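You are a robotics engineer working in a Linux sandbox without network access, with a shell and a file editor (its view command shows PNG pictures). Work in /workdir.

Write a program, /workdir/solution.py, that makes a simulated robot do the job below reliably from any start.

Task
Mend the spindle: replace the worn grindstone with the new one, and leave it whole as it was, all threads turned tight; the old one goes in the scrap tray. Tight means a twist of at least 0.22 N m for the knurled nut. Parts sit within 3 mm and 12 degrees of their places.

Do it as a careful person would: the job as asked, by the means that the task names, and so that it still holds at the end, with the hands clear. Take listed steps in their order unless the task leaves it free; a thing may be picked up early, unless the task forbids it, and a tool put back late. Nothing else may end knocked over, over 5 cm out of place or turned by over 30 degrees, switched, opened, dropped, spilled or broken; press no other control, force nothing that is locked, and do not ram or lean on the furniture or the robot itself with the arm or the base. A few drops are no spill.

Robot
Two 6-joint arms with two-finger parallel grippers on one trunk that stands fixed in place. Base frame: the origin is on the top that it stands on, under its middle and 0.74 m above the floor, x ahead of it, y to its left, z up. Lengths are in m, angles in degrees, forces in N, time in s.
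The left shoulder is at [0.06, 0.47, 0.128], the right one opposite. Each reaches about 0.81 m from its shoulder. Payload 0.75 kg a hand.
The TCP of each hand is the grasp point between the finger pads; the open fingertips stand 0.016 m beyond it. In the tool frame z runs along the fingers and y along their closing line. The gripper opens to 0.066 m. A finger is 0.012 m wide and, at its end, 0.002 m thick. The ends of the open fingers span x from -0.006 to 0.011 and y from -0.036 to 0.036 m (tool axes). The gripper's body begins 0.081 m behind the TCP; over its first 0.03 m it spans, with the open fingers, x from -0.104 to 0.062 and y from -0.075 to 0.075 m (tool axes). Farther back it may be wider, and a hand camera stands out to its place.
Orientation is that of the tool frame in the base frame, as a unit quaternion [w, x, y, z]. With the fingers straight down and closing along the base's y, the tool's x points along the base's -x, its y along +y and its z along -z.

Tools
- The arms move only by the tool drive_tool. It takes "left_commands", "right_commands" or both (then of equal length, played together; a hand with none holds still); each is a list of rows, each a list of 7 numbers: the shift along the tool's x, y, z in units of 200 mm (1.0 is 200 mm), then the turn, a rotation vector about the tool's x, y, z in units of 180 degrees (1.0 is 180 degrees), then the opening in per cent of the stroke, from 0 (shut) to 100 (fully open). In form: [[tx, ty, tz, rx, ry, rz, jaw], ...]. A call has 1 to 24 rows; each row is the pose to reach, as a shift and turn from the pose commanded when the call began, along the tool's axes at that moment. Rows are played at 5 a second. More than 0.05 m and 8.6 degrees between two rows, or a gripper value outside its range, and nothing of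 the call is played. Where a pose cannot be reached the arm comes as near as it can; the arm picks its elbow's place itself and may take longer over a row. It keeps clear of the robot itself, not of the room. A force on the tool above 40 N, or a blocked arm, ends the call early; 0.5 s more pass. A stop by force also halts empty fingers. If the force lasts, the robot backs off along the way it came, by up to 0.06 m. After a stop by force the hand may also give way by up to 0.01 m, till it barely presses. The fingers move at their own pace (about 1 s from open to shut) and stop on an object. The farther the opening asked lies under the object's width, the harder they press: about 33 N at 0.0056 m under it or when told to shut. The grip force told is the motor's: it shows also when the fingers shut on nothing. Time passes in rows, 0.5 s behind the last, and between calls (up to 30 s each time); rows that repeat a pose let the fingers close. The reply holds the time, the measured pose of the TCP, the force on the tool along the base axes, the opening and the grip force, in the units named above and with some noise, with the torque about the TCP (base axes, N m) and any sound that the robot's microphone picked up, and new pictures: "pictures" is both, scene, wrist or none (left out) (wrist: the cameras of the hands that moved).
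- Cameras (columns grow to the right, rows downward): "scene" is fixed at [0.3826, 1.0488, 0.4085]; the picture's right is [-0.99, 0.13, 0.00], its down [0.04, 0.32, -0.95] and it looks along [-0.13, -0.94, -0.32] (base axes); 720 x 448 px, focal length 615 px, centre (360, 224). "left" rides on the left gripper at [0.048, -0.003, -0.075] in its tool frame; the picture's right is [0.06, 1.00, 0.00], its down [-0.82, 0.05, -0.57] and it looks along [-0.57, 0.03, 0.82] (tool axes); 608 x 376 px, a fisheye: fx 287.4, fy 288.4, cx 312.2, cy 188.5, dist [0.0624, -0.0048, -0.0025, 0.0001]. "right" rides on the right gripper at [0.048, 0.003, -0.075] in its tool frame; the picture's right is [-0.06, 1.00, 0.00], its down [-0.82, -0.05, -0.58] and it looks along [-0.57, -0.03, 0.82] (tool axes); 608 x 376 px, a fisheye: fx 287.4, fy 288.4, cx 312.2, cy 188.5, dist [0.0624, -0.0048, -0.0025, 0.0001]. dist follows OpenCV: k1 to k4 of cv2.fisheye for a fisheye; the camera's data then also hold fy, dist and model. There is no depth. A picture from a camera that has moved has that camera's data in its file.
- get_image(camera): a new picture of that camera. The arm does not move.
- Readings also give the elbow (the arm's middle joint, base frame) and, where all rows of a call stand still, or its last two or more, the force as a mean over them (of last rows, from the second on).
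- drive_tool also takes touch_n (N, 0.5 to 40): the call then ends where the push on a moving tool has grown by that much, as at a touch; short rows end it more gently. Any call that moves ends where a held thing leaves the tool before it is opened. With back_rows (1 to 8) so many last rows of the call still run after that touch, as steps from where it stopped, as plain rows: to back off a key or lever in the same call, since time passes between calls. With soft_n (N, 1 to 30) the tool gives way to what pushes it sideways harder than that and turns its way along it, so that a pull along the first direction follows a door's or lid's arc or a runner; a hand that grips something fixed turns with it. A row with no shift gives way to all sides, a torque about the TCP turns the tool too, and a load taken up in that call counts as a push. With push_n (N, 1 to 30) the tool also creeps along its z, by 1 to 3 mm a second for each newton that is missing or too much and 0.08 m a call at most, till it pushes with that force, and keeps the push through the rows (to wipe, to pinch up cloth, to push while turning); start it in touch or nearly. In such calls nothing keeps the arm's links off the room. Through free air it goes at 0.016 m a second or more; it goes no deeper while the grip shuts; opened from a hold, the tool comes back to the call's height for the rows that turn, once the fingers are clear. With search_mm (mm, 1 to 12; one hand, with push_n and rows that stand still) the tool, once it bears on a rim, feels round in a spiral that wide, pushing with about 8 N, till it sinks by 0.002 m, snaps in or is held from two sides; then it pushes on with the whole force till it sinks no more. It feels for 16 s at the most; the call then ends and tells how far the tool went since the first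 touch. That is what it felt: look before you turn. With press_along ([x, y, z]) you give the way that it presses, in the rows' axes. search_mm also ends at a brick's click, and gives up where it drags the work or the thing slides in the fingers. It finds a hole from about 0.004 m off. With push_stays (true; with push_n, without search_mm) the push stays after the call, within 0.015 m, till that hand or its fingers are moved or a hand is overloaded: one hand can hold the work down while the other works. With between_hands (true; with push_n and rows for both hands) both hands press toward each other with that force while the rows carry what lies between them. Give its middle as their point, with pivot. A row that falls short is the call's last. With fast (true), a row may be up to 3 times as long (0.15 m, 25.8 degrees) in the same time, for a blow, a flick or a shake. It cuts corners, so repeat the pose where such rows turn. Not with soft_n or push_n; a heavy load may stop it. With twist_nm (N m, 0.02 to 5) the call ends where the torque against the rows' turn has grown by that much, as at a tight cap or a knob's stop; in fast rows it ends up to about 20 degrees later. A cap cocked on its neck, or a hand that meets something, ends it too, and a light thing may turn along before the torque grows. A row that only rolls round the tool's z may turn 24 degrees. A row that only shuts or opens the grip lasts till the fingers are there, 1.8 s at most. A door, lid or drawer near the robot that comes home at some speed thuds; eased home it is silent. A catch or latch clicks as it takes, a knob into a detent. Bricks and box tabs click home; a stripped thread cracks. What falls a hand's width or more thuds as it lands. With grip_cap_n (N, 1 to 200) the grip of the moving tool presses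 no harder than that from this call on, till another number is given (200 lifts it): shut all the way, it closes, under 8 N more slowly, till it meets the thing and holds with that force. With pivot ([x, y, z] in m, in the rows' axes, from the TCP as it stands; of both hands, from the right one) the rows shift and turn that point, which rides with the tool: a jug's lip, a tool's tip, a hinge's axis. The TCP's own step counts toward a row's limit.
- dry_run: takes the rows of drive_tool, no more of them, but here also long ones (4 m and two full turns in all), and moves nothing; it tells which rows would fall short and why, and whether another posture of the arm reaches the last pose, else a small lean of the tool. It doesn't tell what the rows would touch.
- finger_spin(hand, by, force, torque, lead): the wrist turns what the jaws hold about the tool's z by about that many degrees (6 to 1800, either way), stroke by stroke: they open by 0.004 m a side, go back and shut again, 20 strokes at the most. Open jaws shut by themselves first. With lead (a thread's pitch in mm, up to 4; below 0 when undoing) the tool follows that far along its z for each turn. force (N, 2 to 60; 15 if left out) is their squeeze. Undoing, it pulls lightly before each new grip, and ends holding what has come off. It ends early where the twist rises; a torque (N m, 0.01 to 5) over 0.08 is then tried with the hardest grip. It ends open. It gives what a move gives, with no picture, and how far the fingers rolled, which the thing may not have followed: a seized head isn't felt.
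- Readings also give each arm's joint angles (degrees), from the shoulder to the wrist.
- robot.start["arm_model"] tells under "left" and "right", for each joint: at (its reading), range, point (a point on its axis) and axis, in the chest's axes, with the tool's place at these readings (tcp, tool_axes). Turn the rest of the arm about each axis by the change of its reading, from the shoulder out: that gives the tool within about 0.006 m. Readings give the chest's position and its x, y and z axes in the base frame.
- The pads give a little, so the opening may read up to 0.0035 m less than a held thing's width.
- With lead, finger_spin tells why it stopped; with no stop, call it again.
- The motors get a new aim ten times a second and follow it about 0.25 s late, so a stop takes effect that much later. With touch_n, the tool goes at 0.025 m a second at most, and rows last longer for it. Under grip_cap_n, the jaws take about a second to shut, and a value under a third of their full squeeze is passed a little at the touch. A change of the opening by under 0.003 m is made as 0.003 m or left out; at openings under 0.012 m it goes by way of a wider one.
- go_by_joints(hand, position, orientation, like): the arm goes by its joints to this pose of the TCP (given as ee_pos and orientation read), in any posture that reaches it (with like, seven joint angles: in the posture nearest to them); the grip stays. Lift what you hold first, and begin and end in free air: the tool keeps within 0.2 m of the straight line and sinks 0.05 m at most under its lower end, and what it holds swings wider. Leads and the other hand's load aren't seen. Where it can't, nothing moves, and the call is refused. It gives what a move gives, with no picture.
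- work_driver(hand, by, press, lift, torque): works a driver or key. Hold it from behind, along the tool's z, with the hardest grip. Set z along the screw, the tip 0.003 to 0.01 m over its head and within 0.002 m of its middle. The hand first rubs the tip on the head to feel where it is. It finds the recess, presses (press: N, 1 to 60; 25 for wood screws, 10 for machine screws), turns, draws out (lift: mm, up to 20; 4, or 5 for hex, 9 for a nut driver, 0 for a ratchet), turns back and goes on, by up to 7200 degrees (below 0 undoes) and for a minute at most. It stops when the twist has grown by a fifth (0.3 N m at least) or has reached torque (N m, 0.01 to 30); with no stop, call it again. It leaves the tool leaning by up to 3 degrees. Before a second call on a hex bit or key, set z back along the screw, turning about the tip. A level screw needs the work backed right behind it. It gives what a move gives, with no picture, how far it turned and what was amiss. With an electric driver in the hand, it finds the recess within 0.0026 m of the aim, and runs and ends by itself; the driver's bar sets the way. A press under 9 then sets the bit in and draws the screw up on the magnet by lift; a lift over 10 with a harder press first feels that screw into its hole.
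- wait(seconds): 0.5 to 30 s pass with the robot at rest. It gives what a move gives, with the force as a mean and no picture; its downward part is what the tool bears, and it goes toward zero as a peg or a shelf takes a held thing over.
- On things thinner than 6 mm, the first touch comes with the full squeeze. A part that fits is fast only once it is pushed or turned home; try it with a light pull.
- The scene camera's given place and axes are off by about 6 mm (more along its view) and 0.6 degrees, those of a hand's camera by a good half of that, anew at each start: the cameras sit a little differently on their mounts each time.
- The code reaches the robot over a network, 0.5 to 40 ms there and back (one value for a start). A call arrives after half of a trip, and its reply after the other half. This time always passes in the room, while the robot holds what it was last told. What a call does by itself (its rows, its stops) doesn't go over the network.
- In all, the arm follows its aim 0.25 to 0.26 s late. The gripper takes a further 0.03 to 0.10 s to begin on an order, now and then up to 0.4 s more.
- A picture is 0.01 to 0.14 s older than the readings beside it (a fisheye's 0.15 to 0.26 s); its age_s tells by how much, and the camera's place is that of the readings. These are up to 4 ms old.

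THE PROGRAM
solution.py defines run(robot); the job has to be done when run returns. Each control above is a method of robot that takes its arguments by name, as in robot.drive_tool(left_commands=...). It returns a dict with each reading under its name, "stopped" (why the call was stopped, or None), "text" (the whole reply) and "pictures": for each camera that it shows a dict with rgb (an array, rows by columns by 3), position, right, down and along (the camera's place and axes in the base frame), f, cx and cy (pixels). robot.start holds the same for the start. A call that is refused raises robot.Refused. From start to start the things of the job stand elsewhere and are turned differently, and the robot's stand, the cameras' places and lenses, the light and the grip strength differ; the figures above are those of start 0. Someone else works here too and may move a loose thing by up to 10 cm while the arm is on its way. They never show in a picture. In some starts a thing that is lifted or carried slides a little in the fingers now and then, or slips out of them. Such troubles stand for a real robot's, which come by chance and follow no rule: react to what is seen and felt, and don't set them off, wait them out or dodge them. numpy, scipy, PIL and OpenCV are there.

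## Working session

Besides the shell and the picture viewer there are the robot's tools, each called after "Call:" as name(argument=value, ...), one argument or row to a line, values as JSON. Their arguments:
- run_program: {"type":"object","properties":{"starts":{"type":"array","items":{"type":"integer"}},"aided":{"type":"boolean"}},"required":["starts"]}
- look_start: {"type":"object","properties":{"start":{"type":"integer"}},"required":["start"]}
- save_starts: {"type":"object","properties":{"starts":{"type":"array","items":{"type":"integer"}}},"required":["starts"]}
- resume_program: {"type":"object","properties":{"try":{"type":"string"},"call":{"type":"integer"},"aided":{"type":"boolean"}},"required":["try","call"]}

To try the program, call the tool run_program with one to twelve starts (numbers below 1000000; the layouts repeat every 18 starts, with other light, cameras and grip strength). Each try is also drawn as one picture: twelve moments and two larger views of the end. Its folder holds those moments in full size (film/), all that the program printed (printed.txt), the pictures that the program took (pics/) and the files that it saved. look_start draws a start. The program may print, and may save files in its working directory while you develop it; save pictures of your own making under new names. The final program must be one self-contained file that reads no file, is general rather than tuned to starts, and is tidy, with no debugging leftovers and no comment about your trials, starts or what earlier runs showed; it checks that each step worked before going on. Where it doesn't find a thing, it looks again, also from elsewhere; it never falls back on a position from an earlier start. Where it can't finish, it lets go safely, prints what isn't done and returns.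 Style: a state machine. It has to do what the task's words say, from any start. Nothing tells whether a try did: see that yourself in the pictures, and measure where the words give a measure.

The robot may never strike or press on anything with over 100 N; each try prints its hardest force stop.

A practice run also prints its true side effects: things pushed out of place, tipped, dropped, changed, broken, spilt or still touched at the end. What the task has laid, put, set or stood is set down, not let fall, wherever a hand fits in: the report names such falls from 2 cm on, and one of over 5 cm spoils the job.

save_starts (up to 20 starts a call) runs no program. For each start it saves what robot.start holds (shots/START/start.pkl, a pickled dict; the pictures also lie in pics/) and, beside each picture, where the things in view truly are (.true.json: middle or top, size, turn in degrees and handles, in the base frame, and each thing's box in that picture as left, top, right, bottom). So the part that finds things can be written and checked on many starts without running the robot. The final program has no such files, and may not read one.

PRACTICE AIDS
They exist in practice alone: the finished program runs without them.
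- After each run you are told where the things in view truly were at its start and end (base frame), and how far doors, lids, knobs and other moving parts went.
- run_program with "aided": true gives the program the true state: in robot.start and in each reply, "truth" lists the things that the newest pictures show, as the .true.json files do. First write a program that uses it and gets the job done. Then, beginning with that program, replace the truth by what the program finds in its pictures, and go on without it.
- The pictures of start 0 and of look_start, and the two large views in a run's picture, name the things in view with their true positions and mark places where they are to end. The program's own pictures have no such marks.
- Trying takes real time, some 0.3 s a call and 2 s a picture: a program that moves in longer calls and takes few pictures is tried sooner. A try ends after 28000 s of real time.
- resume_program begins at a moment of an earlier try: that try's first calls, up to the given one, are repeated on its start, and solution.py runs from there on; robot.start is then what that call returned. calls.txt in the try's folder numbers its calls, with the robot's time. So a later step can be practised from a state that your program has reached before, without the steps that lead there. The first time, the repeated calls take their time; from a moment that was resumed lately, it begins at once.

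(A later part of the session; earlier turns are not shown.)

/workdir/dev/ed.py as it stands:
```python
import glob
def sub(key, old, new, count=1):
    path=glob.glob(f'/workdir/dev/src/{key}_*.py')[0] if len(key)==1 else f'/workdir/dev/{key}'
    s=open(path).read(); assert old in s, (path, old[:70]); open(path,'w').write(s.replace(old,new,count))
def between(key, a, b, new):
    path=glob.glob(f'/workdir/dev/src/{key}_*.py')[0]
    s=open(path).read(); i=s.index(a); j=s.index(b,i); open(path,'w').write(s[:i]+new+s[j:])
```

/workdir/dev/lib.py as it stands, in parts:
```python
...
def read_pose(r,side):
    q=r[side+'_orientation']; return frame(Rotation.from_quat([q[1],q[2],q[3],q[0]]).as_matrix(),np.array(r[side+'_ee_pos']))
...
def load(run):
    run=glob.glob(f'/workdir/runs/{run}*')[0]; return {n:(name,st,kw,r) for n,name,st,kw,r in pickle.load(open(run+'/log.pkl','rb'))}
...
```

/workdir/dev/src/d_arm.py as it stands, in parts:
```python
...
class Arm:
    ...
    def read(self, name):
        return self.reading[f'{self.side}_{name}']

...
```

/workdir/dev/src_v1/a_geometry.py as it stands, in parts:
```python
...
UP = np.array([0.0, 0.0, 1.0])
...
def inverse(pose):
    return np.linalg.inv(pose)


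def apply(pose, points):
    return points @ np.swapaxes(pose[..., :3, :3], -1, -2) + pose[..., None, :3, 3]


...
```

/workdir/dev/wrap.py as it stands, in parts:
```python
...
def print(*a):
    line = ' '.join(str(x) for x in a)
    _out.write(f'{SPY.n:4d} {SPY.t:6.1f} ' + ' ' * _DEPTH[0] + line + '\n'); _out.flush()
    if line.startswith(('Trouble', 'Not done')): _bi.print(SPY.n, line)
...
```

```bash
cd /workdir; cat > dev/scan.py <<'E'
"""scan runs: slides in the hand, parts moved by someone, retries"""
exec(open('/workdir/dev/lib.py').read())
np.set_printoptions(precision=1)
TOP={'wheel guard':(.0675,.026),'clamp flange':(.007,.027),'knurled nut':(.007,.034),'new grindstone':(.0125,.058),'worn grindstone':(.0125,.058)}
def scan(d):
    L=load(d.split('/')[-1]); last={}; 
    for n,(name,st,kw,r) in L.items():
        if 'left_ee_pos' not in r: continue
        for t in r.get('truth',[]):
            if 'centre' not in t: continue
            c=np.array(t['centre']); held=None; up,W=TOP.get(t['name'],(0,1))
            for side in ('left','right'):
                P=read_pose(r,side); loc=apply(inverse(P),(c+up*UP)[None])[0]
                if r[side+'_gripper_force']>15 and np.linalg.norm(loc)<0.024 and abs(r[side+'_width']-W+.001)<0.0015: held=(side,loc)
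            old=last.get(t['name']); last[t['name']]=(n,c,held,t['tilt'],r['t'])
            if not old: continue
            if held and old[2]:
                dz=(held[1]-old[2][1]); 
                if n-old[0]<=2 and (dz[2]>0.0028 or (abs(t['tilt']-old[3])>2 and 'travel' not in st)) and not (t['name']=='clamp flange' and 'guard_on' in st+['guard_on']*(r['t']>0 and held[1][2]>0.014)):
                    print(f'  {n} t={r["t"]:.0f} SLIDE? {t["name"]} {dz*1e3} tilt {old[3]}->{t["tilt"]} z {t["foot_top_z"][0]} in {st[2:6]}')
            elif not held and not old[2] and np.linalg.norm(c-old[1])>0.006 and (n-old[0]<=2 or t['foot_top_z'][0]<0.01 and old[1][2]<0.07):
                print(f'  {n} t={r["t"]:.0f} MOVED {t["name"]} {old[1]*1e3}->{c*1e3} tilt {t["tilt"]} (last seen {old[0]}) in {st[2:6]}')
for pat in sys.argv[1:]:
    for d in sorted(glob.glob(f'/workdir/runs/{pat}*')):
        if not os.path.exists(d+'/log.pkl'): continue
        print(d.split('/')[-1]); scan(d); k=0
        for l in open(d+'/out.txt'):
            if 'Trouble' in l or 'Not done' in l or ('** stopped' in l and not any(w in l for w in ('pop','snap','torque grew'))) or ' seek ' in l:
                k+=1
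                if k<7: print('  !',l.strip()[:220])
        lines=open(d+'/out.txt').read().split('\n'); print('  slide_on',[l.split()[0] for l in lines if ' slide_on ' in l],'park',sum(' park ' in l for l in lines),'turns',sum(' turn_nut ' in l for l in lines),'looks',sum(' look_at ' in l for l in lines))
E
python3 dev/scan.py 025 026 028 | cut -c1-200 | head -70; cat > /tmp/b.py <<'E'
exec(open('/workdir/dev/lib.py').read())
for run,a,b,name in (('028_start21',414,424,'clamp flange'),('028_start21',438,444,'clamp flange'),('028_start35',320,329,'new grindstone'),('028_start35',342,349,'new grindstone')):
    L=load(run); print()
    for n in range(a,b):
        r=L[n][3]; t=[t for t in r['truth'] if t['name']==name and 'centre' in t][0]
        print(n,np.round(np.array(r['left_ee_pos'])*1e3,1),r['left_wrist_force'],t['centre'],t['tilt'],t['foot_top_z'])
E
python3 /tmp/b.py
```

```text
025_start2
  73 t=74 SLIDE? wheel guard [-1.3 -0.2  3.4] tilt 0->0 z 0.012 in ['move', 'down', 'run', 'run']
  slide_on [] park 0 turns 0 looks 0
026_start18

414 [160.1  11.3 140.9] [0.6, -0.7, 2.5] [0.15, -0.002, 0.125] 0 [0.118, 0.132]
415 [160.5  12.5 137.2] [0.3, -1.8, 2.4] [0.15, -0.001, 0.121] 0 [0.114, 0.128]
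416 [161.2  12.7 131.2] [-1.0, 2.4, -0.4] [0.151, -0.001, 0.115] 1 [0.108, 0.122]
417 [160.6  12.1 126.2] [1.7, -2.5, 1.9] [0.15, -0.001, 0.11] 1 [0.103, 0.117]
418 [160.5  12.1 123.7] [0.7, -0.2, 2.0] [0.15, -0.001, 0.107] 0 [0.1, 0.115]
419 [160.1  12.3 120.8] [1.1, 0.0, 2.8] [0.149, -0.001, 0.105] 0 [0.097, 0.112]
420 [160.2  12.6 119.9] [-0.5, 6.3, 8.8] [0.15, -0.001, 0.104] 0 [0.097, 0.111]
421 [160.3  12.6 119.8] [0.1, 4.7, 5.1] [0.15, -0.001, 0.104] 0 [0.096, 0.111]
422 [160.3  12.7 119.8] [1.6, 2.5, 12.9] [0.15, -0.001, 0.104] 0 [0.096, 0.111]
423 [160.3  12.7 119.7] [-0.1, 4.3, 5.5] [0.15, -0.001, 0.103] 0 [0.096, 0.111]

438 [160.8  12.1 124.9] [0.6, -0.5, 2.5] [0.15, -0.001, 0.108] 0 [0.101, 0.116]
439 [160.9  12.4 120.4] [-0.6, -0.5, 6.6] [0.151, -0.001, 0.104] 0 [0.097, 0.111]
440 [160.9  12.4 120.3] [-2.3, 6.3, 9.2] [0.151, -0.001, 0.104] 0 [0.097, 0.111]
441 [160.8  12.5 120.2] [-1.5, 4.8, 2.3] [0.15, -0.001, 0.104] 0 [0.097, 0.111]
442 [160.8  12.5 120.1] [-0.5, 2.9, 12.5] [0.15, -0.001, 0.104] 0 [0.097, 0.111]
443 [160.8  12.6 120.1] [-2.2, 1.7, 6.5] [0.15, -0.001, 0.104] 0 [0.097, 0.111]

320 [ 245.3 -109.8  128.9] [3.9, -8.3, -1.3] [0.248, -0.106, 0.115] 0 [0.103, 0.128]
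321 [ 245.5 -110.9  129. ] [2.9, -5.6, 0.6] [0.248, -0.107, 0.116] 0 [0.103, 0.128]
322 [ 245.2 -110.5  128.8] [-3.7, 6.9, -2.3] [0.248, -0.107, 0.116] 0 [0.103, 0.128]
323 [ 245.9 -110.7  126.4] [-3.9, 8.7, -1.1] [0.249, -0.106, 0.113] 0 [0.1, 0.126]
324 [ 246.  -111.   122.7] [-3.2, 6.8, -0.1] [0.248, -0.107, 0.109] 1 [0.097, 0.122]
325 [ 246.1 -111.1  122.6] [1.4, 0.5, 9.6] [0.248, -0.107, 0.109] 1 [0.096, 0.122]
326 [ 246.  -111.   122.6] [0.2, 1.4, 5.1] [0.248, -0.107, 0.109] 1 [0.096, 0.122]
327 [ 246.  -111.1  122.5] [0.7, 1.5, 9.6] [0.248, -0.107, 0.109] 1 [0.096, 0.122]
328 [ 245.9 -111.   122.5] [-1.3, 3.5, 4.1] [0.248, -0.107, 0.109] 1 [0.096, 0.122]

342 [ 247.  -111.1  141.4] [1.0, -0.4, 1.1] [0.25, -0.107, 0.128] 0 [0.115, 0.141]
343 [ 246.1 -111.2  137.1] [-1.2, 2.5, -1.0] [0.249, -0.107, 0.124] 0 [0.111, 0.137]
344 [ 246.2 -111.2  135.3] [3.2, -3.3, 9.1] [0.249, -0.107, 0.122] 1 [0.109, 0.135]
345 [ 246.1 -111.   135.2] [-5.5, 9.3, -1.8] [0.249, -0.107, 0.122] 1 [0.109, 0.135]
346 [ 246.1 -111.1  135.2] [-0.4, 3.4, 3.9] [0.249, -0.107, 0.122] 1 [0.109, 0.135]
347 [ 246.  -111.3  135. ] [-0.5, 1.4, 13.0] [0.249, -0.107, 0.122] 1 [0.109, 0.135]
348 [ 245.8 -111.3  135. ] [-6.6, 13.5, 2.0] [0.248, -0.107, 0.122] 1 [0.109, 0.135]Traceback (most recent call last):
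  File "/workdir/dev/scan.py", line 26, in <module>
    print(d.split('/')[-1]); scan(d); k=0
                             ~~~~^^^
  File "/workdir/dev/scan.py", line 19, in scan
    if n-old[0]<=2 and (dz[2]>0.0028 or (abs(t['tilt']-old[3])>2 and 'travel' not in st)) and not (t['name']=='clamp flange' and 'guard_on' in st+['guard_on']*(r['t']>0 and held[1][2]>0.014)):
                                                                                                                                                  ~~~~~~~~~~~~^^~~~~~~~~~~~~~~~~~~~~~~~~~~~~~~
TypeError: can't multiply sequence by non-int of type 'numpy.bool'
```

```bash
cd /workdir; python3 - <<'E'
import sys; sys.path.insert(0,'/workdir/dev')
from ed import *
sub('scan.py'," and not (t['name']=='clamp flange' and 'guard_on' in st+['guard_on']*(r['t']>0 and held[1][2]>0.014)):",":")
E
python3 dev/scan.py 026 028 | cut -c1-200 | head -70
cp solution.py /tmp/sol_dev.py
cat > solution.py <<'E'
import numpy as np
from scipy.spatial.transform import Rotation
def run(robot):
    r=robot.start; w,x,y,z=r['left_orientation']; R=Rotation.from_quat([x,y,z,w]).as_matrix()
    def show(r):
        print(r['t'],r['left_ee_pos'],r['left_wrist_force'],r['stopped'],[ (t['centre'],t['tilt']) for t in r.get('truth',[]) if t['name']=='clamp flange' and 'centre' in t])
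    show(r)
    r=robot.drive_tool(left_commands=[[0]*7]*2,push_n=8,search_mm=3,press_along=(R.T@[0,0,-1]).tolist()); show(r); print(r['text'][:900])
    r=robot.drive_tool(left_commands=[[0]*7]*2); show(r)
    up=R.T@[0,0,0.01]/0.2
    r=robot.drive_tool(left_commands=[[*up,0,0,0,0]]*2); show(r)
E
```

```text
026_start18
  182 t=239 SLIDE? clamp flange [-0.4  0.3  0.6] tilt 4->1 z 0.0 in ['steer', 'sink', 'lower', '<genexpr>']
  slide_on ['246', '289', '333', '447'] park 3 turns 16 looks 9
028_start21
  353 t=479 SLIDE? new grindstone [ 9.9 -6.1  4.8] tilt 0->1 z 0.153 in ['travel', 'go', 'find_shaft', 'fit_on']
  404 t=524 SLIDE? clamp flange [13.1 -3.8  4.8] tilt 1->1 z 0.153 in ['travel', 'go', 'find_shaft', 'fit_on']
  610 t=810 SLIDE? knurled nut [ -2.9 -13.    4.6] tilt 0->0 z 0.1 in ['move', 'roll_nut', 'turn_nut', 'nut_down']
  slide_on ['356', '407', '427', '447', '486', '656'] park 4 turns 31 looks 7
028_start27
  256 t=379 SLIDE? worn grindstone [6.  6.8 4.4] tilt 20->1 z 0.026 in ['travel', 'go', 'hover', 'lay_in_tray']
  274 t=404 MOVED new grindstone [239. 307.  13.]->[250. 257.  13.] tilt 0 (last seen 273) in ['travel', 'go', 'take_hold', 'take']
  534 t=745 SLIDE? wheel guard [-3.8  0.4  3.1] tilt 1->4 z 0.114 in ['steer', 'settle', 'slide_on', 'fit_on']
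  slide_on ['301', '348', '383', '526', '550', '577'] park 3 turns 27 looks 7
028_start29
  256 t=344 SLIDE? new grindstone [-14.8   6.8   7.5] tilt 1->2 z 0.161 in ['travel', 'go', 'hover', 'park']
  ! 253  330.2 Trouble while trying to fit the new stone: the right arm did not get there: out of reach
  ! 322  408.4 Trouble while trying to fit the new stone: no hand gets the new stone to the spindle
  ! 406  490.9 Trouble while trying to fit the new stone: no hand gets the new stone to the spindle
  ! 488  571.9 Trouble while trying to fit the new stone: no hand gets the new stone to the spindle
  ! 574  656.9 Trouble while trying to fit the new stone: no hand gets the new stone to the spindle
  ! 662  742.5 Trouble while trying to fit the new stone: no hand gets the new stone to the spindle
  slide_on [] park 19 turns 8 looks 5
028_start35
  231 t=325 SLIDE? clamp flange [-0.1 -0.2  0.9] tilt 5->1 z 0.027 in ['steer', 'sink', 'lower', '<genexpr>']
  312 t=403 SLIDE? new grindstone [ -6.5 -11.5   3.2] tilt 1->0 z 0.149 in ['travel', 'go', 'find_shaft', 'fit_on']
  386 t=467 MOVED clamp flange [ 414. -165.    7.]->[ 450. -159.    8.] tilt 1 (last seen 384) in ['steer', 'settle', 'take_hold', 'take']
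  387 t=468 MOVED clamp flange [ 450. -159.    8.]->[ 498. -151.    7.] tilt 0 (last seen 386) in ['steer', 'settle', 'take_hold', 'take']
  504 t=593 SLIDE? knurled nut [ 9.7 20.4  2.9] tilt 0->0 z 0.107 in ['move', 'roll_nut', 'turn_nut', 'nut_down']
  523 t=622 SLIDE? knurled nut [10.  20.6  3. ] tilt 0->0 z 0.105 in ['move', 'roll_nut', 'turn_nut', 'nut_down']
  544 t=651 SLIDE? knurled nut [ 9.8 20.5  2.9] tilt 0->0 z 0.103 in ['move', 'roll_nut', 'turn_nut', 'nut_down']
  551 t=662 SLIDE? knurled nut [ 9.9 20.4  2.9] tilt 0->0 z 0.103 in ['move', 'roll_nut', 'turn_nut', 'nut_down']
  ! 389  468.9    seek flange
  slide_on ['315', '332', '352', '420', '467', '620'] park 3 turns 33 looks 8
```

Call:
resume_program(
  try="runs/028_start21",
  call=421,
  aided=true,
)

```text
start 21: the program ran to its end; ended at 543 s after 3 calls; force stops 0; side effects: wh flange is still touched; picture: runs/029_start21/film.png
truly, at the start (base frame, m): new grindstone middle [0.183, 0.276, 0.013], turned -14.0 degrees; clamp flange middle [0.15, 0.0, 0.093], turned 90.0 degrees; knurled nut middle [0.15, 0.0, 0.107], turned 90.0 degrees; wheel guard middle [0.15, 0.0, 0.08], turned 90.0 degrees; worn grindstone middle [0.15, 0.0, 0.074], turned 90.0 degrees; scrap tray top [0.16, -0.3, 0.004], turned 90.0 degrees; scrap tray middle [0.16, -0.3, 0.011], turned 90.0 degrees
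truly, at the end (base frame, m): new grindstone middle [0.15, -0.001, 0.074], turned 46.0 degrees; clamp flange middle [0.15, 0.0, 0.096], turned 89.0 degrees; knurled nut middle [0.096, 0.154, 0.007], turned 123.0 degrees; wheel guard middle [0.297, 0.123, 0.068], turned 40.0 degrees; worn grindstone middle [0.159, -0.288, 0.017], turned -89.0 degrees; scrap tray top [0.16, -0.3, 0.004], turned 90.0 degrees; leaflet middle [-0.166, -0.017, 0.133], turned 89.0 degrees; scrap tray middle [0.16, -0.3, 0.011], turned 90.0 degrees
536.8 [0.1601, 0.0126, 0.1198] [-0.9, 4.8, 7.1] None [([0.15, -0.001, 0.104], 0)]
540.7 [0.1603, 0.0128, 0.1094] [0.2, -3.3, 1.2] stopped in row 2 (left hand): it sank and bears again, or is held from two sides; the commanded pose is now the measured one [([0.15, -0.001, 0.093], 0)]
t: 540.7
left_ee_pos: [0.1603, 0.0128, 0.1094]
left_orientation: [-0.11, -0.356, 0.928, -0.014]
left_wrist_force: [0.2, -3.3, 1.2]
left_mean force: [0.96, 1.83, 8.19]
left_ft_torque: [0.03, 0.06, -0.01]
left_width: 0.0255
left_gripper_force: 33.3
left_joint angles: [72.3, 22.3, 0.0, 83.0, 13.1, 72.9, 110.6]
left_elbow: [0.1111, 0.3091, 0.383]
right_ee_pos: [0.307, -0.4174, 0.327]
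right_orientation: [0.018, -0.012, 1.0, -0.006]
right_wrist_force: [1.5, 0.1, 0.1]
right_mean force: [0.33, -0.05, 0.14]
right_ft_torque: [0.02, -0.01, 0.0]
right_width: 0.0659
right_gripper_force: 0.0
right_joint angles: [12.9, -18.4, 0.0, 89.9, -1.2, 106.7, 11.1]
right_elbow: [0.0229, -0.4789, 0.431]
left joints allow a turn about the tool's z of: [280.0, -60.0]
the left tool went since the first touch: [0.0, 0.0002, -0.0105]
chest position: [-0.0002, -0.0001, 0.1279]
chest axes: [[1.0, 0.0, 0.0], [0.0, 1.0, 0
541.6 [0.1603, 0.0128, 0.1094] [1.1, -2.4, 1.8] None [([0.15, -0.001, 0.093], 0)]
542.5 [0.1604, 0.0138, 0.112] [0.5, -0.6, -5.0] None [([0.15, 0.0, 0.096], 1)]
```

```bash
cd /workdir; cat > solution.py <<'E'
import numpy as np
from scipy.spatial.transform import Rotation
def run(robot):
    r=robot.start; w,x,y,z=r['left_orientation']; R=Rotation.from_quat([x,y,z,w]).as_matrix()
    def show(r):
        print(r['t'],r['left_ee_pos'],r['left_wrist_force'],r['stopped'],[ (t['centre'],t['tilt']) for t in r.get('truth',[]) if t['name']=='clamp flange' and 'centre' in t],[l for l in r['text'].split('\n') if 'went' in l or 'reach' in l])
    def mv(v):
        d=R.T@np.array(v)/200
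        show(robot.drive_tool(left_commands=[[*(d*k/3),0,0,0,0] for k in (1,2,3,3)]))
    def search(n=6,mm=3): show(robot.drive_tool(left_commands=[[0]*7]*2,push_n=n,search_mm=mm,press_along=(R.T@[0,0,-1]).tolist()))
    mv([0,0,35]); mv([0,14,0]); mv([0,0,-8]); search(); mv([0,0,0])
    mv([0,0,15]); mv([0,-14,0]); mv([0,0,-8]); search(); search(); search()
E
```

```text
(no output)
```

Call:
resume_program(
  try="runs/028_start21",
  call=421,
  aided=true,
)

```text
start 21: the program ran to its end; ended at 603 s after 11 calls; force stops 0; side effects: wh flange is still touched; picture: runs/030_start21/film.png
truly, at the start (base frame, m): new grindstone middle [0.183, 0.276, 0.013], turned -14.0 degrees; clamp flange middle [0.15, 0.0, 0.093], turned 90.0 degrees; knurled nut middle [0.15, 0.0, 0.107], turned 90.0 degrees; wheel guard middle [0.15, 0.0, 0.08], turned 90.0 degrees; worn grindstone middle [0.15, 0.0, 0.074], turned 90.0 degrees; scrap tray top [0.16, -0.3, 0.004], turned 90.0 degrees; scrap tray middle [0.16, -0.3, 0.011], turned 90.0 degrees
truly, at the end (base frame, m): new grindstone middle [0.15, 0.0, 0.074], turned 46.0 degrees; clamp flange middle [0.15, 0.001, 0.093], turned 89.0 degrees; knurled nut middle [0.096, 0.154, 0.007], turned 123.0 degrees; wheel guard middle [0.297, 0.123, 0.068], turned 40.0 degrees; worn grindstone middle [0.159, -0.288, 0.017], turned -89.0 degrees; scrap tray top [0.16, -0.3, 0.004], turned 90.0 degrees; leaflet middle [-0.166, -0.017, 0.133], turned 89.0 degrees; scrap tray middle [0.16, -0.3, 0.011], turned 90.0 degrees
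538.1 [0.1578, 0.014, 0.1397] [-0.9, 0.7, -4.8] None [([0.148, 0.001, 0.123], 2)] []
539.4 [0.1568, 0.0247, 0.1425] [3.1, -9.0, 0.7] None [([0.147, 0.012, 0.126], 2)] []
540.8 [0.1573, 0.0247, 0.137] [2.6, -6.8, 0.4] None [([0.147, 0.012, 0.12], 1)] []
558.3 [0.157, 0.0272, 0.1338] [1.5, -4.1, 6.9] None [([0.147, 0.013, 0.118], 1)] ['the left tool went since the first touch: [-0.0007, 0.0027, -0.0005]']
559.6 [0.1569, 0.0273, 0.1338] [1.0, -3.7, 5.6] None [([0.147, 0.013, 0.118], 1)] []
560.9 [0.1535, 0.0325, 0.1383] [-1.7, 3.8, -3.4] None [([0.144, 0.019, 0.122], 1)] []
562.2 [0.1532, 0.0182, 0.1434] [-1.7, 8.1, -4.0] None [([0.143, 0.005, 0.127], 0)] []
563.6 [0.1543, 0.0156, 0.1405] [0.7, -1.5, 1.2] None [([0.144, 0.002, 0.124], 0)] []
581.4 [0.1609, 0.0125, 0.1201] [-1.3, 1.8, -1.2] stopped in row 2 (left hand): it sank and bears again, or is held from two sides; the commanded pose is now the measured one [([0.15, -0.001, 0.104], 0)] ['the left tool went since the first touch: [0.0062, -0.002, -0.0144]']
585.8 [0.1609, 0.0127, 0.1097] [1.3, -2.3, 5.5] stopped in row 2 (left hand): it sank and bears again, or is held from two sides; the commanded pose is now the measured one [([0.15, -0.001, 0.093], 1)] ['the left tool went since the first touch: [0.0001, 0.0001, -0.0104]']
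602.9 [0.1607, 0.0144, 0.1095] [5.0, -13.1, 5.5] None [([0.15, 0.001, 0.093], 1)] ['the left tool went since the first touch: [-0.0006, 0.0017, 0.0001]']
```

```bash
cd /workdir; wc -l dev/src/*.py; cat dev/src/a_geometry.py dev/src/b_photo.py
```

```text
  143 dev/src/a_geometry.py
  176 dev/src/b_photo.py
  349 dev/src/c_things.py
  254 dev/src/d_arm.py
  149 dev/src/e_room.py
  675 dev/src/f_job.py
 1746 total
"""Change the grindstone of the spindle.

Guard, nut and flange are taken off and parked on the table, the worn stone goes into the
scrap tray, and the new stone, flange, nut and guard are fitted again.  Every move is aimed
with the hand cameras.  Lengths are in metres, joint angles in radians, other angles in
degrees, and poses are 4 x 4 matrices.
"""
from dataclasses import dataclass, field
from enum import Enum

import cv2
import numpy as np
from scipy.signal import fftconvolve
from scipy.spatial.transform import Rotation


class Setback(Exception):
    """A step did not work out; it may be tried again."""


# ---------------------------------------------------------------------------------- geometry

UP = np.array([0.0, 0.0, 1.0])


def about(axis, radians):
    """Rotation matrices about a coordinate axis (0, 1 or 2), for any array of angles."""
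    i, j = (axis + 1) % 3, (axis + 2) % 3
    matrix = np.zeros(np.shape(radians) + (3, 3))
    matrix[..., axis, axis] = 1
    matrix[..., i, i] = matrix[..., j, j] = np.cos(radians)
    matrix[..., j, i] = np.sin(radians)
    matrix[..., i, j] = -np.sin(radians)
    return matrix


def frame(rotation, position):
    shape = np.broadcast_shapes(np.shape(rotation)[:-2], np.shape(position)[:-1])
    pose = np.zeros(shape + (4, 4))
    pose[..., :3, :3], pose[..., :3, 3], pose[..., 3, 3] = rotation, position, 1
    return pose


def upright(position, yaw=0.0):
    return frame(about(2, np.radians(yaw)), position)


def inverse(pose):
    return np.linalg.inv(pose)


def apply(pose, points):
    return points @ np.swapaxes(pose[..., :3, :3], -1, -2) + pose[..., None, :3, 3]


def raised(pose, height):
    return upright(np.multiply.outer(height, UP)) @ pose


def nudge(step):
    """The pose of a small step: a rotation vector, then a shift."""
    return frame(Rotation.from_rotvec(step[:3]).as_matrix(), step[3:])


def step_of(pose):
    return np.r_[Rotation.from_matrix(pose[:3, :3]).as_rotvec(), pose[:3, 3]]


def spread(degrees, metres):
    """Covariance of a step, from its standard deviations."""
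    return np.diag(np.r_[np.radians(degrees) * np.ones(3), metres * np.ones(3)] ** 2)


def distance(a, b):
    """Distance on the table's plane."""
    a, b = np.asarray(a), np.asarray(b)
    return np.hypot(a[..., 0] - b[..., 0], a[..., 1] - b[..., 1])


def wrapped(degrees):
    return (degrees + 180) % 360 - 180


def grid(xs, ys, z=0.0):
    """Points of a level grid, indexed [y, x]."""
    x, y = np.meshgrid(xs, ys)
    return np.dstack([x, y, np.full(x.shape, z)])


def span(half, step):
    count = int(round(half / step))
    return np.arange(-count, count + 1) * step


def heading(vector):
    return np.degrees(np.arctan2(vector[..., 1], vector[..., 0]))


def angle_between(a, b):
    """Degrees by which the orientations of poses differ."""
    trace = (a[..., :3, :3] * b[..., :3, :3]).sum(axis=(-1, -2))
    return np.degrees(np.arccos(np.clip((trace - 1) / 2, -1, 1)))


def hand_pose(point, yaw, lean, at=np.zeros(3)):
    """Tool pose with the fingers down and the place `at` of the tool frame at `point`.

    The hand leans about its closing line, the wrist moving toward the heading `yaw`."""
    rotation = about(2, np.radians(yaw)) @ about(1, np.radians(np.add(lean, 180)))
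    return frame(rotation, point - (rotation @ np.asarray(at)[..., None])[..., 0])


# -------------------------------------------------------------------------------- kinematics

UPPER_ARM, FOREARM, WRIST_TO_TCP = np.hypot(0.06, 0.3), 0.3, 0.2
ELBOW_BEND = np.arctan2(0.06, 0.3)


def elbow_of(shoulder, q):
    link = about(2, q[..., 0]) @ about(1, q[..., 1] + ELBOW_BEND)
    return shoulder + UPPER_ARM * link[..., 2]


def pose_of(shoulder, q):
    forearm = about(2, q[..., 0]) @ about(1, q[..., 1] + q[..., 2])
    tool = forearm @ about(2, q[..., 3]) @ about(1, q[..., 4]) @ about(2, q[..., 5])
    wrist = elbow_of(shoulder, q) + FOREARM * forearm[..., 2]
    return frame(tool, wrist + WRIST_TO_TCP * tool[..., 2])


def joints_of(shoulder, pose):
    """Elbow-up joint angles for tool poses; the arm is stretched where they are too far."""
    x, y, z = np.moveaxis(pose[..., :3, 3] - WRIST_TO_TCP * pose[..., :3, 2] - shoulder, -1, 0)
    cosine = (x * x + y * y + z * z - UPPER_ARM ** 2 - FOREARM ** 2) / (2 * UPPER_ARM * FOREARM)
    elbow = np.arccos(np.clip(cosine, -1, 1))
    swing = np.arctan2(y, x)
    tip = np.arctan2(np.hypot(x, y), z) - np.arctan2(FOREARM * np.sin(elbow),
                                                     UPPER_ARM + FOREARM * np.cos(elbow))
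    w = np.swapaxes(about(2, swing) @ about(1, tip + elbow), -1, -2) @ pose[..., :3, :3]
    return np.stack([swing, tip - ELBOW_BEND, elbow + ELBOW_BEND,
                     np.arctan2(w[..., 1, 2], w[..., 0, 2]),
                     np.arccos(np.clip(w[..., 2, 2], -1, 1)),
                     np.arctan2(w[..., 2, 1], -w[..., 2, 0])], axis=-1)


# ---------------------------------------------------------------------------------- pictures

def camera_pose(picture):
    u, _, v = np.linalg.svd(np.array([picture['right'], picture['down'], picture['along']]).T)
    return frame(u @ v, np.array(picture['position']))


def blur(image, sigma):
    return cv2.GaussianBlur(image.astype(np.float32), (0, 0), sigma)


def slopes(image):
    return (cv2.Sobel(image, cv2.CV_32F, 1, 0, scale=1 / 8),
            cv2.Sobel(image, cv2.CV_32F, 0, 1, scale=1 / 8))


def sample(image, pixels, border=cv2.BORDER_REPLICATE):
    """Interpolated values of an image at an array of pixel positions."""
    flat = pixels.reshape(len(pixels), -1, 2).astype(np.float32)
    values = cv2.remap(image, flat, None, cv2.INTER_LINEAR, borderMode=border)
    return values.reshape(pixels.shape[:-1] + image.shape[2:])


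def colour_share(rgb, colour):
    """How clearly pixels are red, yellow or blue, from 0 to 1."""
    r, g, b = np.moveaxis(rgb, -1, 0)
    excess = {'red': r - np.maximum(g, b) - np.maximum(g - b, 0),
              'yellow': np.minimum(r, g) - b - 0.3 * abs(r - g),
              'blue': 0.88 * b - r}[colour]
    return np.clip((excess / (rgb.max(axis=-1) + 15) - 0.1) / 0.15, 0, 1).astype(np.float32)


def camera_tint(picture):
    """The colour cast of a hand camera, from the grey fingers in its lower corners."""
    colour = picture['rgb'][-46:-6, np.r_[10:110, -110:-10]].mean(axis=(0, 1)) + 1
    return colour / colour.max()


class Photo:
    """A hand camera's picture, with the camera's pose and the pixels the fingers leave free."""

    def __init__(self, picture, pose, tint=1.0):
        self.pose = pose
        self.focus = np.array([picture['f'], picture['fy']])
        self.middle = np.array([picture['cx'], picture['cy']])
        self.bend = np.r_[picture['dist'][::-1], 1]
        self.rgb = blur(np.minimum(picture['rgb'] / tint, 255), 0.8)
        self.free = np.zeros(self.rgb.shape[:2], np.float32)
        self.free[4:-4, 4:-4] = 1
        grey = self.rgb.mean(axis=2)
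        slope = np.linalg.norm(np.dstack(slopes(self.rgb)), axis=2)
        self.grain = 1 + 1.5 * float(np.percentile(slope[grey >= np.median(grey)], 35))

    def pixels(self, points):
        x, y, z = np.tensordot(self.pose[:3, :3].T, points - self.pose[:3, 3], (1, -1))
        radius = np.sqrt(x * x + y * y) + 1e-12
        angle = np.minimum(np.arctan2(radius, z), 1.5)
        scale = angle * np.polyval(self.bend, angle * angle) / radius
        return np.stack([x * scale, y * scale], axis=-1) * self.focus + self.middle

    def shows(self, pixels):
        return sample(self.free, pixels, cv2.BORDER_CONSTANT) > 0.5

    def pixel_size(self, point):
        return np.linalg.norm(point - self.pose[:3, 3]) / self.focus[0]


# An outline is an array of edge points: position, direction of the edge, and contrast
# (1 where the thing is known to be darker than what lies around it, else 0).

def circle(radius, z, count=48, centre=(0, 0), contrast=0):
    angle = np.linspace(0, 2 * np.pi, count, endpoint=False)
    c, s, one = np.cos(angle), np.sin(angle), np.ones(count)
    return np.c_[centre[0] + radius * c, centre[1] + radius * s, z * one, -s, c, 0 * one,
                 contrast * one]


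def segment(start, end, count, contrast=0):
    way = np.subtract(end, start)
    points = start + np.outer((np.arange(count) + 0.5) / count, way)
    return np.c_[points, np.tile(np.r_[way / np.linalg.norm(way), contrast], (count, 1))]


def project(photo, outline, pose):
    """Pixel positions of an outline and its outward normals in the picture."""
    pixels = photo.pixels(apply(pose, outline[:, :3]))
    along = photo.pixels(apply(pose, outline[:, :3] + 1e-4 * outline[:, 3:6])) - pixels
    along /= np.linalg.norm(along, axis=1, keepdims=True)
    return pixels, np.c_[-along[:, 1], along[:, 0]]


def edge_strength(change, contrast):
    """Strength of colour changes across edges (axes: edge point, trial, colour)."""
    signed = np.maximum(change.sum(axis=-1), 0) / np.sqrt(3)
    return np.where(contrast[:, None] > 0, signed, np.linalg.norm(change, axis=-1))


def best_shift(photo, pixels, normals, contrast, reach):
    """The shift in pixels that lays the most outline points on edges."""
    shifts = grid(span(reach, 1), span(reach, 1))[..., :2].reshape(-1, 2)
    across, down = (sample(slope, pixels[:, None] + shifts) for slope in slopes(blur(photo.rgb, 1)))
    change = across * normals[:, None, :1] + down * normals[:, None, 1:]
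    askew = np.linalg.norm(across * normals[:, None, 1:] - down * normals[:, None, :1], axis=-1)
    strength = edge_strength(change, contrast)
    score = (strength / (strength + 2 * askew + 2 * photo.grain)).mean(axis=0)
    return shifts[np.argmax(score * (1 - 0.1 * (shifts ** 2).sum(axis=1) / reach ** 2))]


def nearest_edges(photo, pixels, normals, contrast, reach):
    """For each outline point: how far along its normal an edge lies, and how clear it is."""
    steps = span(reach + 1, 0.5)
    line = pixels[:, None] + steps[:, None] * normals[:, None]
    aside = 1.2 * normals[:, None, ::-1] * [1, -1]
    profile = sum(sample(photo.rgb, line + k * aside) for k in (-1, 0, 1)) / 3
    strength = edge_strength((profile[:, 3:] - profile[:, :-3]) / 1.5, contrast)
    steps = steps[:-3] + 0.75
    left, mid, right = strength[:, :-2], strength[:, 1:-1], strength[:, 2:]
    peaks = mid * (mid >= left) * (mid >= right)
    pick = np.arange(len(pixels)), np.argmax(peaks * np.exp(-(steps[1:-1] / reach) ** 2), axis=1)
    a, b, c = left[pick], mid[pick], right[pick]
    offset = steps[1:-1][pick[1]] + 0.25 * np.clip((c - a) / (2 * b - a - c + 1e-6), -1, 1)
    return offset, np.clip(peaks[pick] / photo.grain - 0.7, 0, 1.5) / 1.5


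@dataclass
class Fit:
    pose: np.ndarray
    step: np.ndarray
    cov: np.ndarray
    match: np.ndarray
    shown: np.ndarray

    def quality(self, which=slice(None)):
        return self.match[which].sum() / max(self.shown[which].sum(), 8)


def align(photo, outline, pose, cov, search=0, pieces=1, start=np.zeros(6)):
    """Move `pose` by a step of prior covariance `cov` till the outline lies on edges.

    With `search`, each of the outline's `pieces` is first sought within so many pixels."""
    step, prior, contrast = start, np.linalg.inv(cov), outline[:, 6]
    posterior = cov

    def linearised():
        at = [photo.pixels(apply(pose @ nudge(step + d), outline[:, :3]))
              for d in np.r_[np.zeros((1, 6)), 1e-5 * np.eye(6)]]
        return at[0], np.stack([(moved - at[0]) / 1e-5 for moved in at[1:]], axis=-1)

    def solve(targets, normals, weight, slack):
        nonlocal step, posterior
        for _ in range(4):
            pixels, jacobian = linearised()
            miss = ((targets - pixels) * normals).sum(axis=1)
            rows = np.einsum('ni,nij->nj', normals, jacobian)
            trust = weight / (1 + (miss / slack) ** 2)
            posterior = np.linalg.inv(prior + rows.T @ (trust[:, None] * rows))
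            step = step + posterior @ (rows.T @ (trust * miss) - prior @ step)
        return miss

    if search:
        pixels, normals = project(photo, outline, pose @ nudge(step))
        shown = photo.shows(pixels)
        for piece in np.array_split(np.arange(len(outline)), pieces):
            used = piece[shown[piece]]
            if len(used):
                pixels[piece] += best_shift(photo, pixels[used], normals[used], contrast[used],
                                            search)
        solve(pixels, normals, shown / 4, 50)
    for reach in (5, 3.5, 2.5, 2):
        pixels, normals = project(photo, outline, pose @ nudge(step))
        shown = photo.shows(pixels)
        offset, clarity = nearest_edges(photo, pixels, normals, contrast, reach)
        miss = solve(pixels + offset[:, None] * normals, normals, clarity * shown, reach / 3)
    return Fit(pose @ nudge(step), step, posterior, clarity * shown * (abs(miss) < 1), shown)
```

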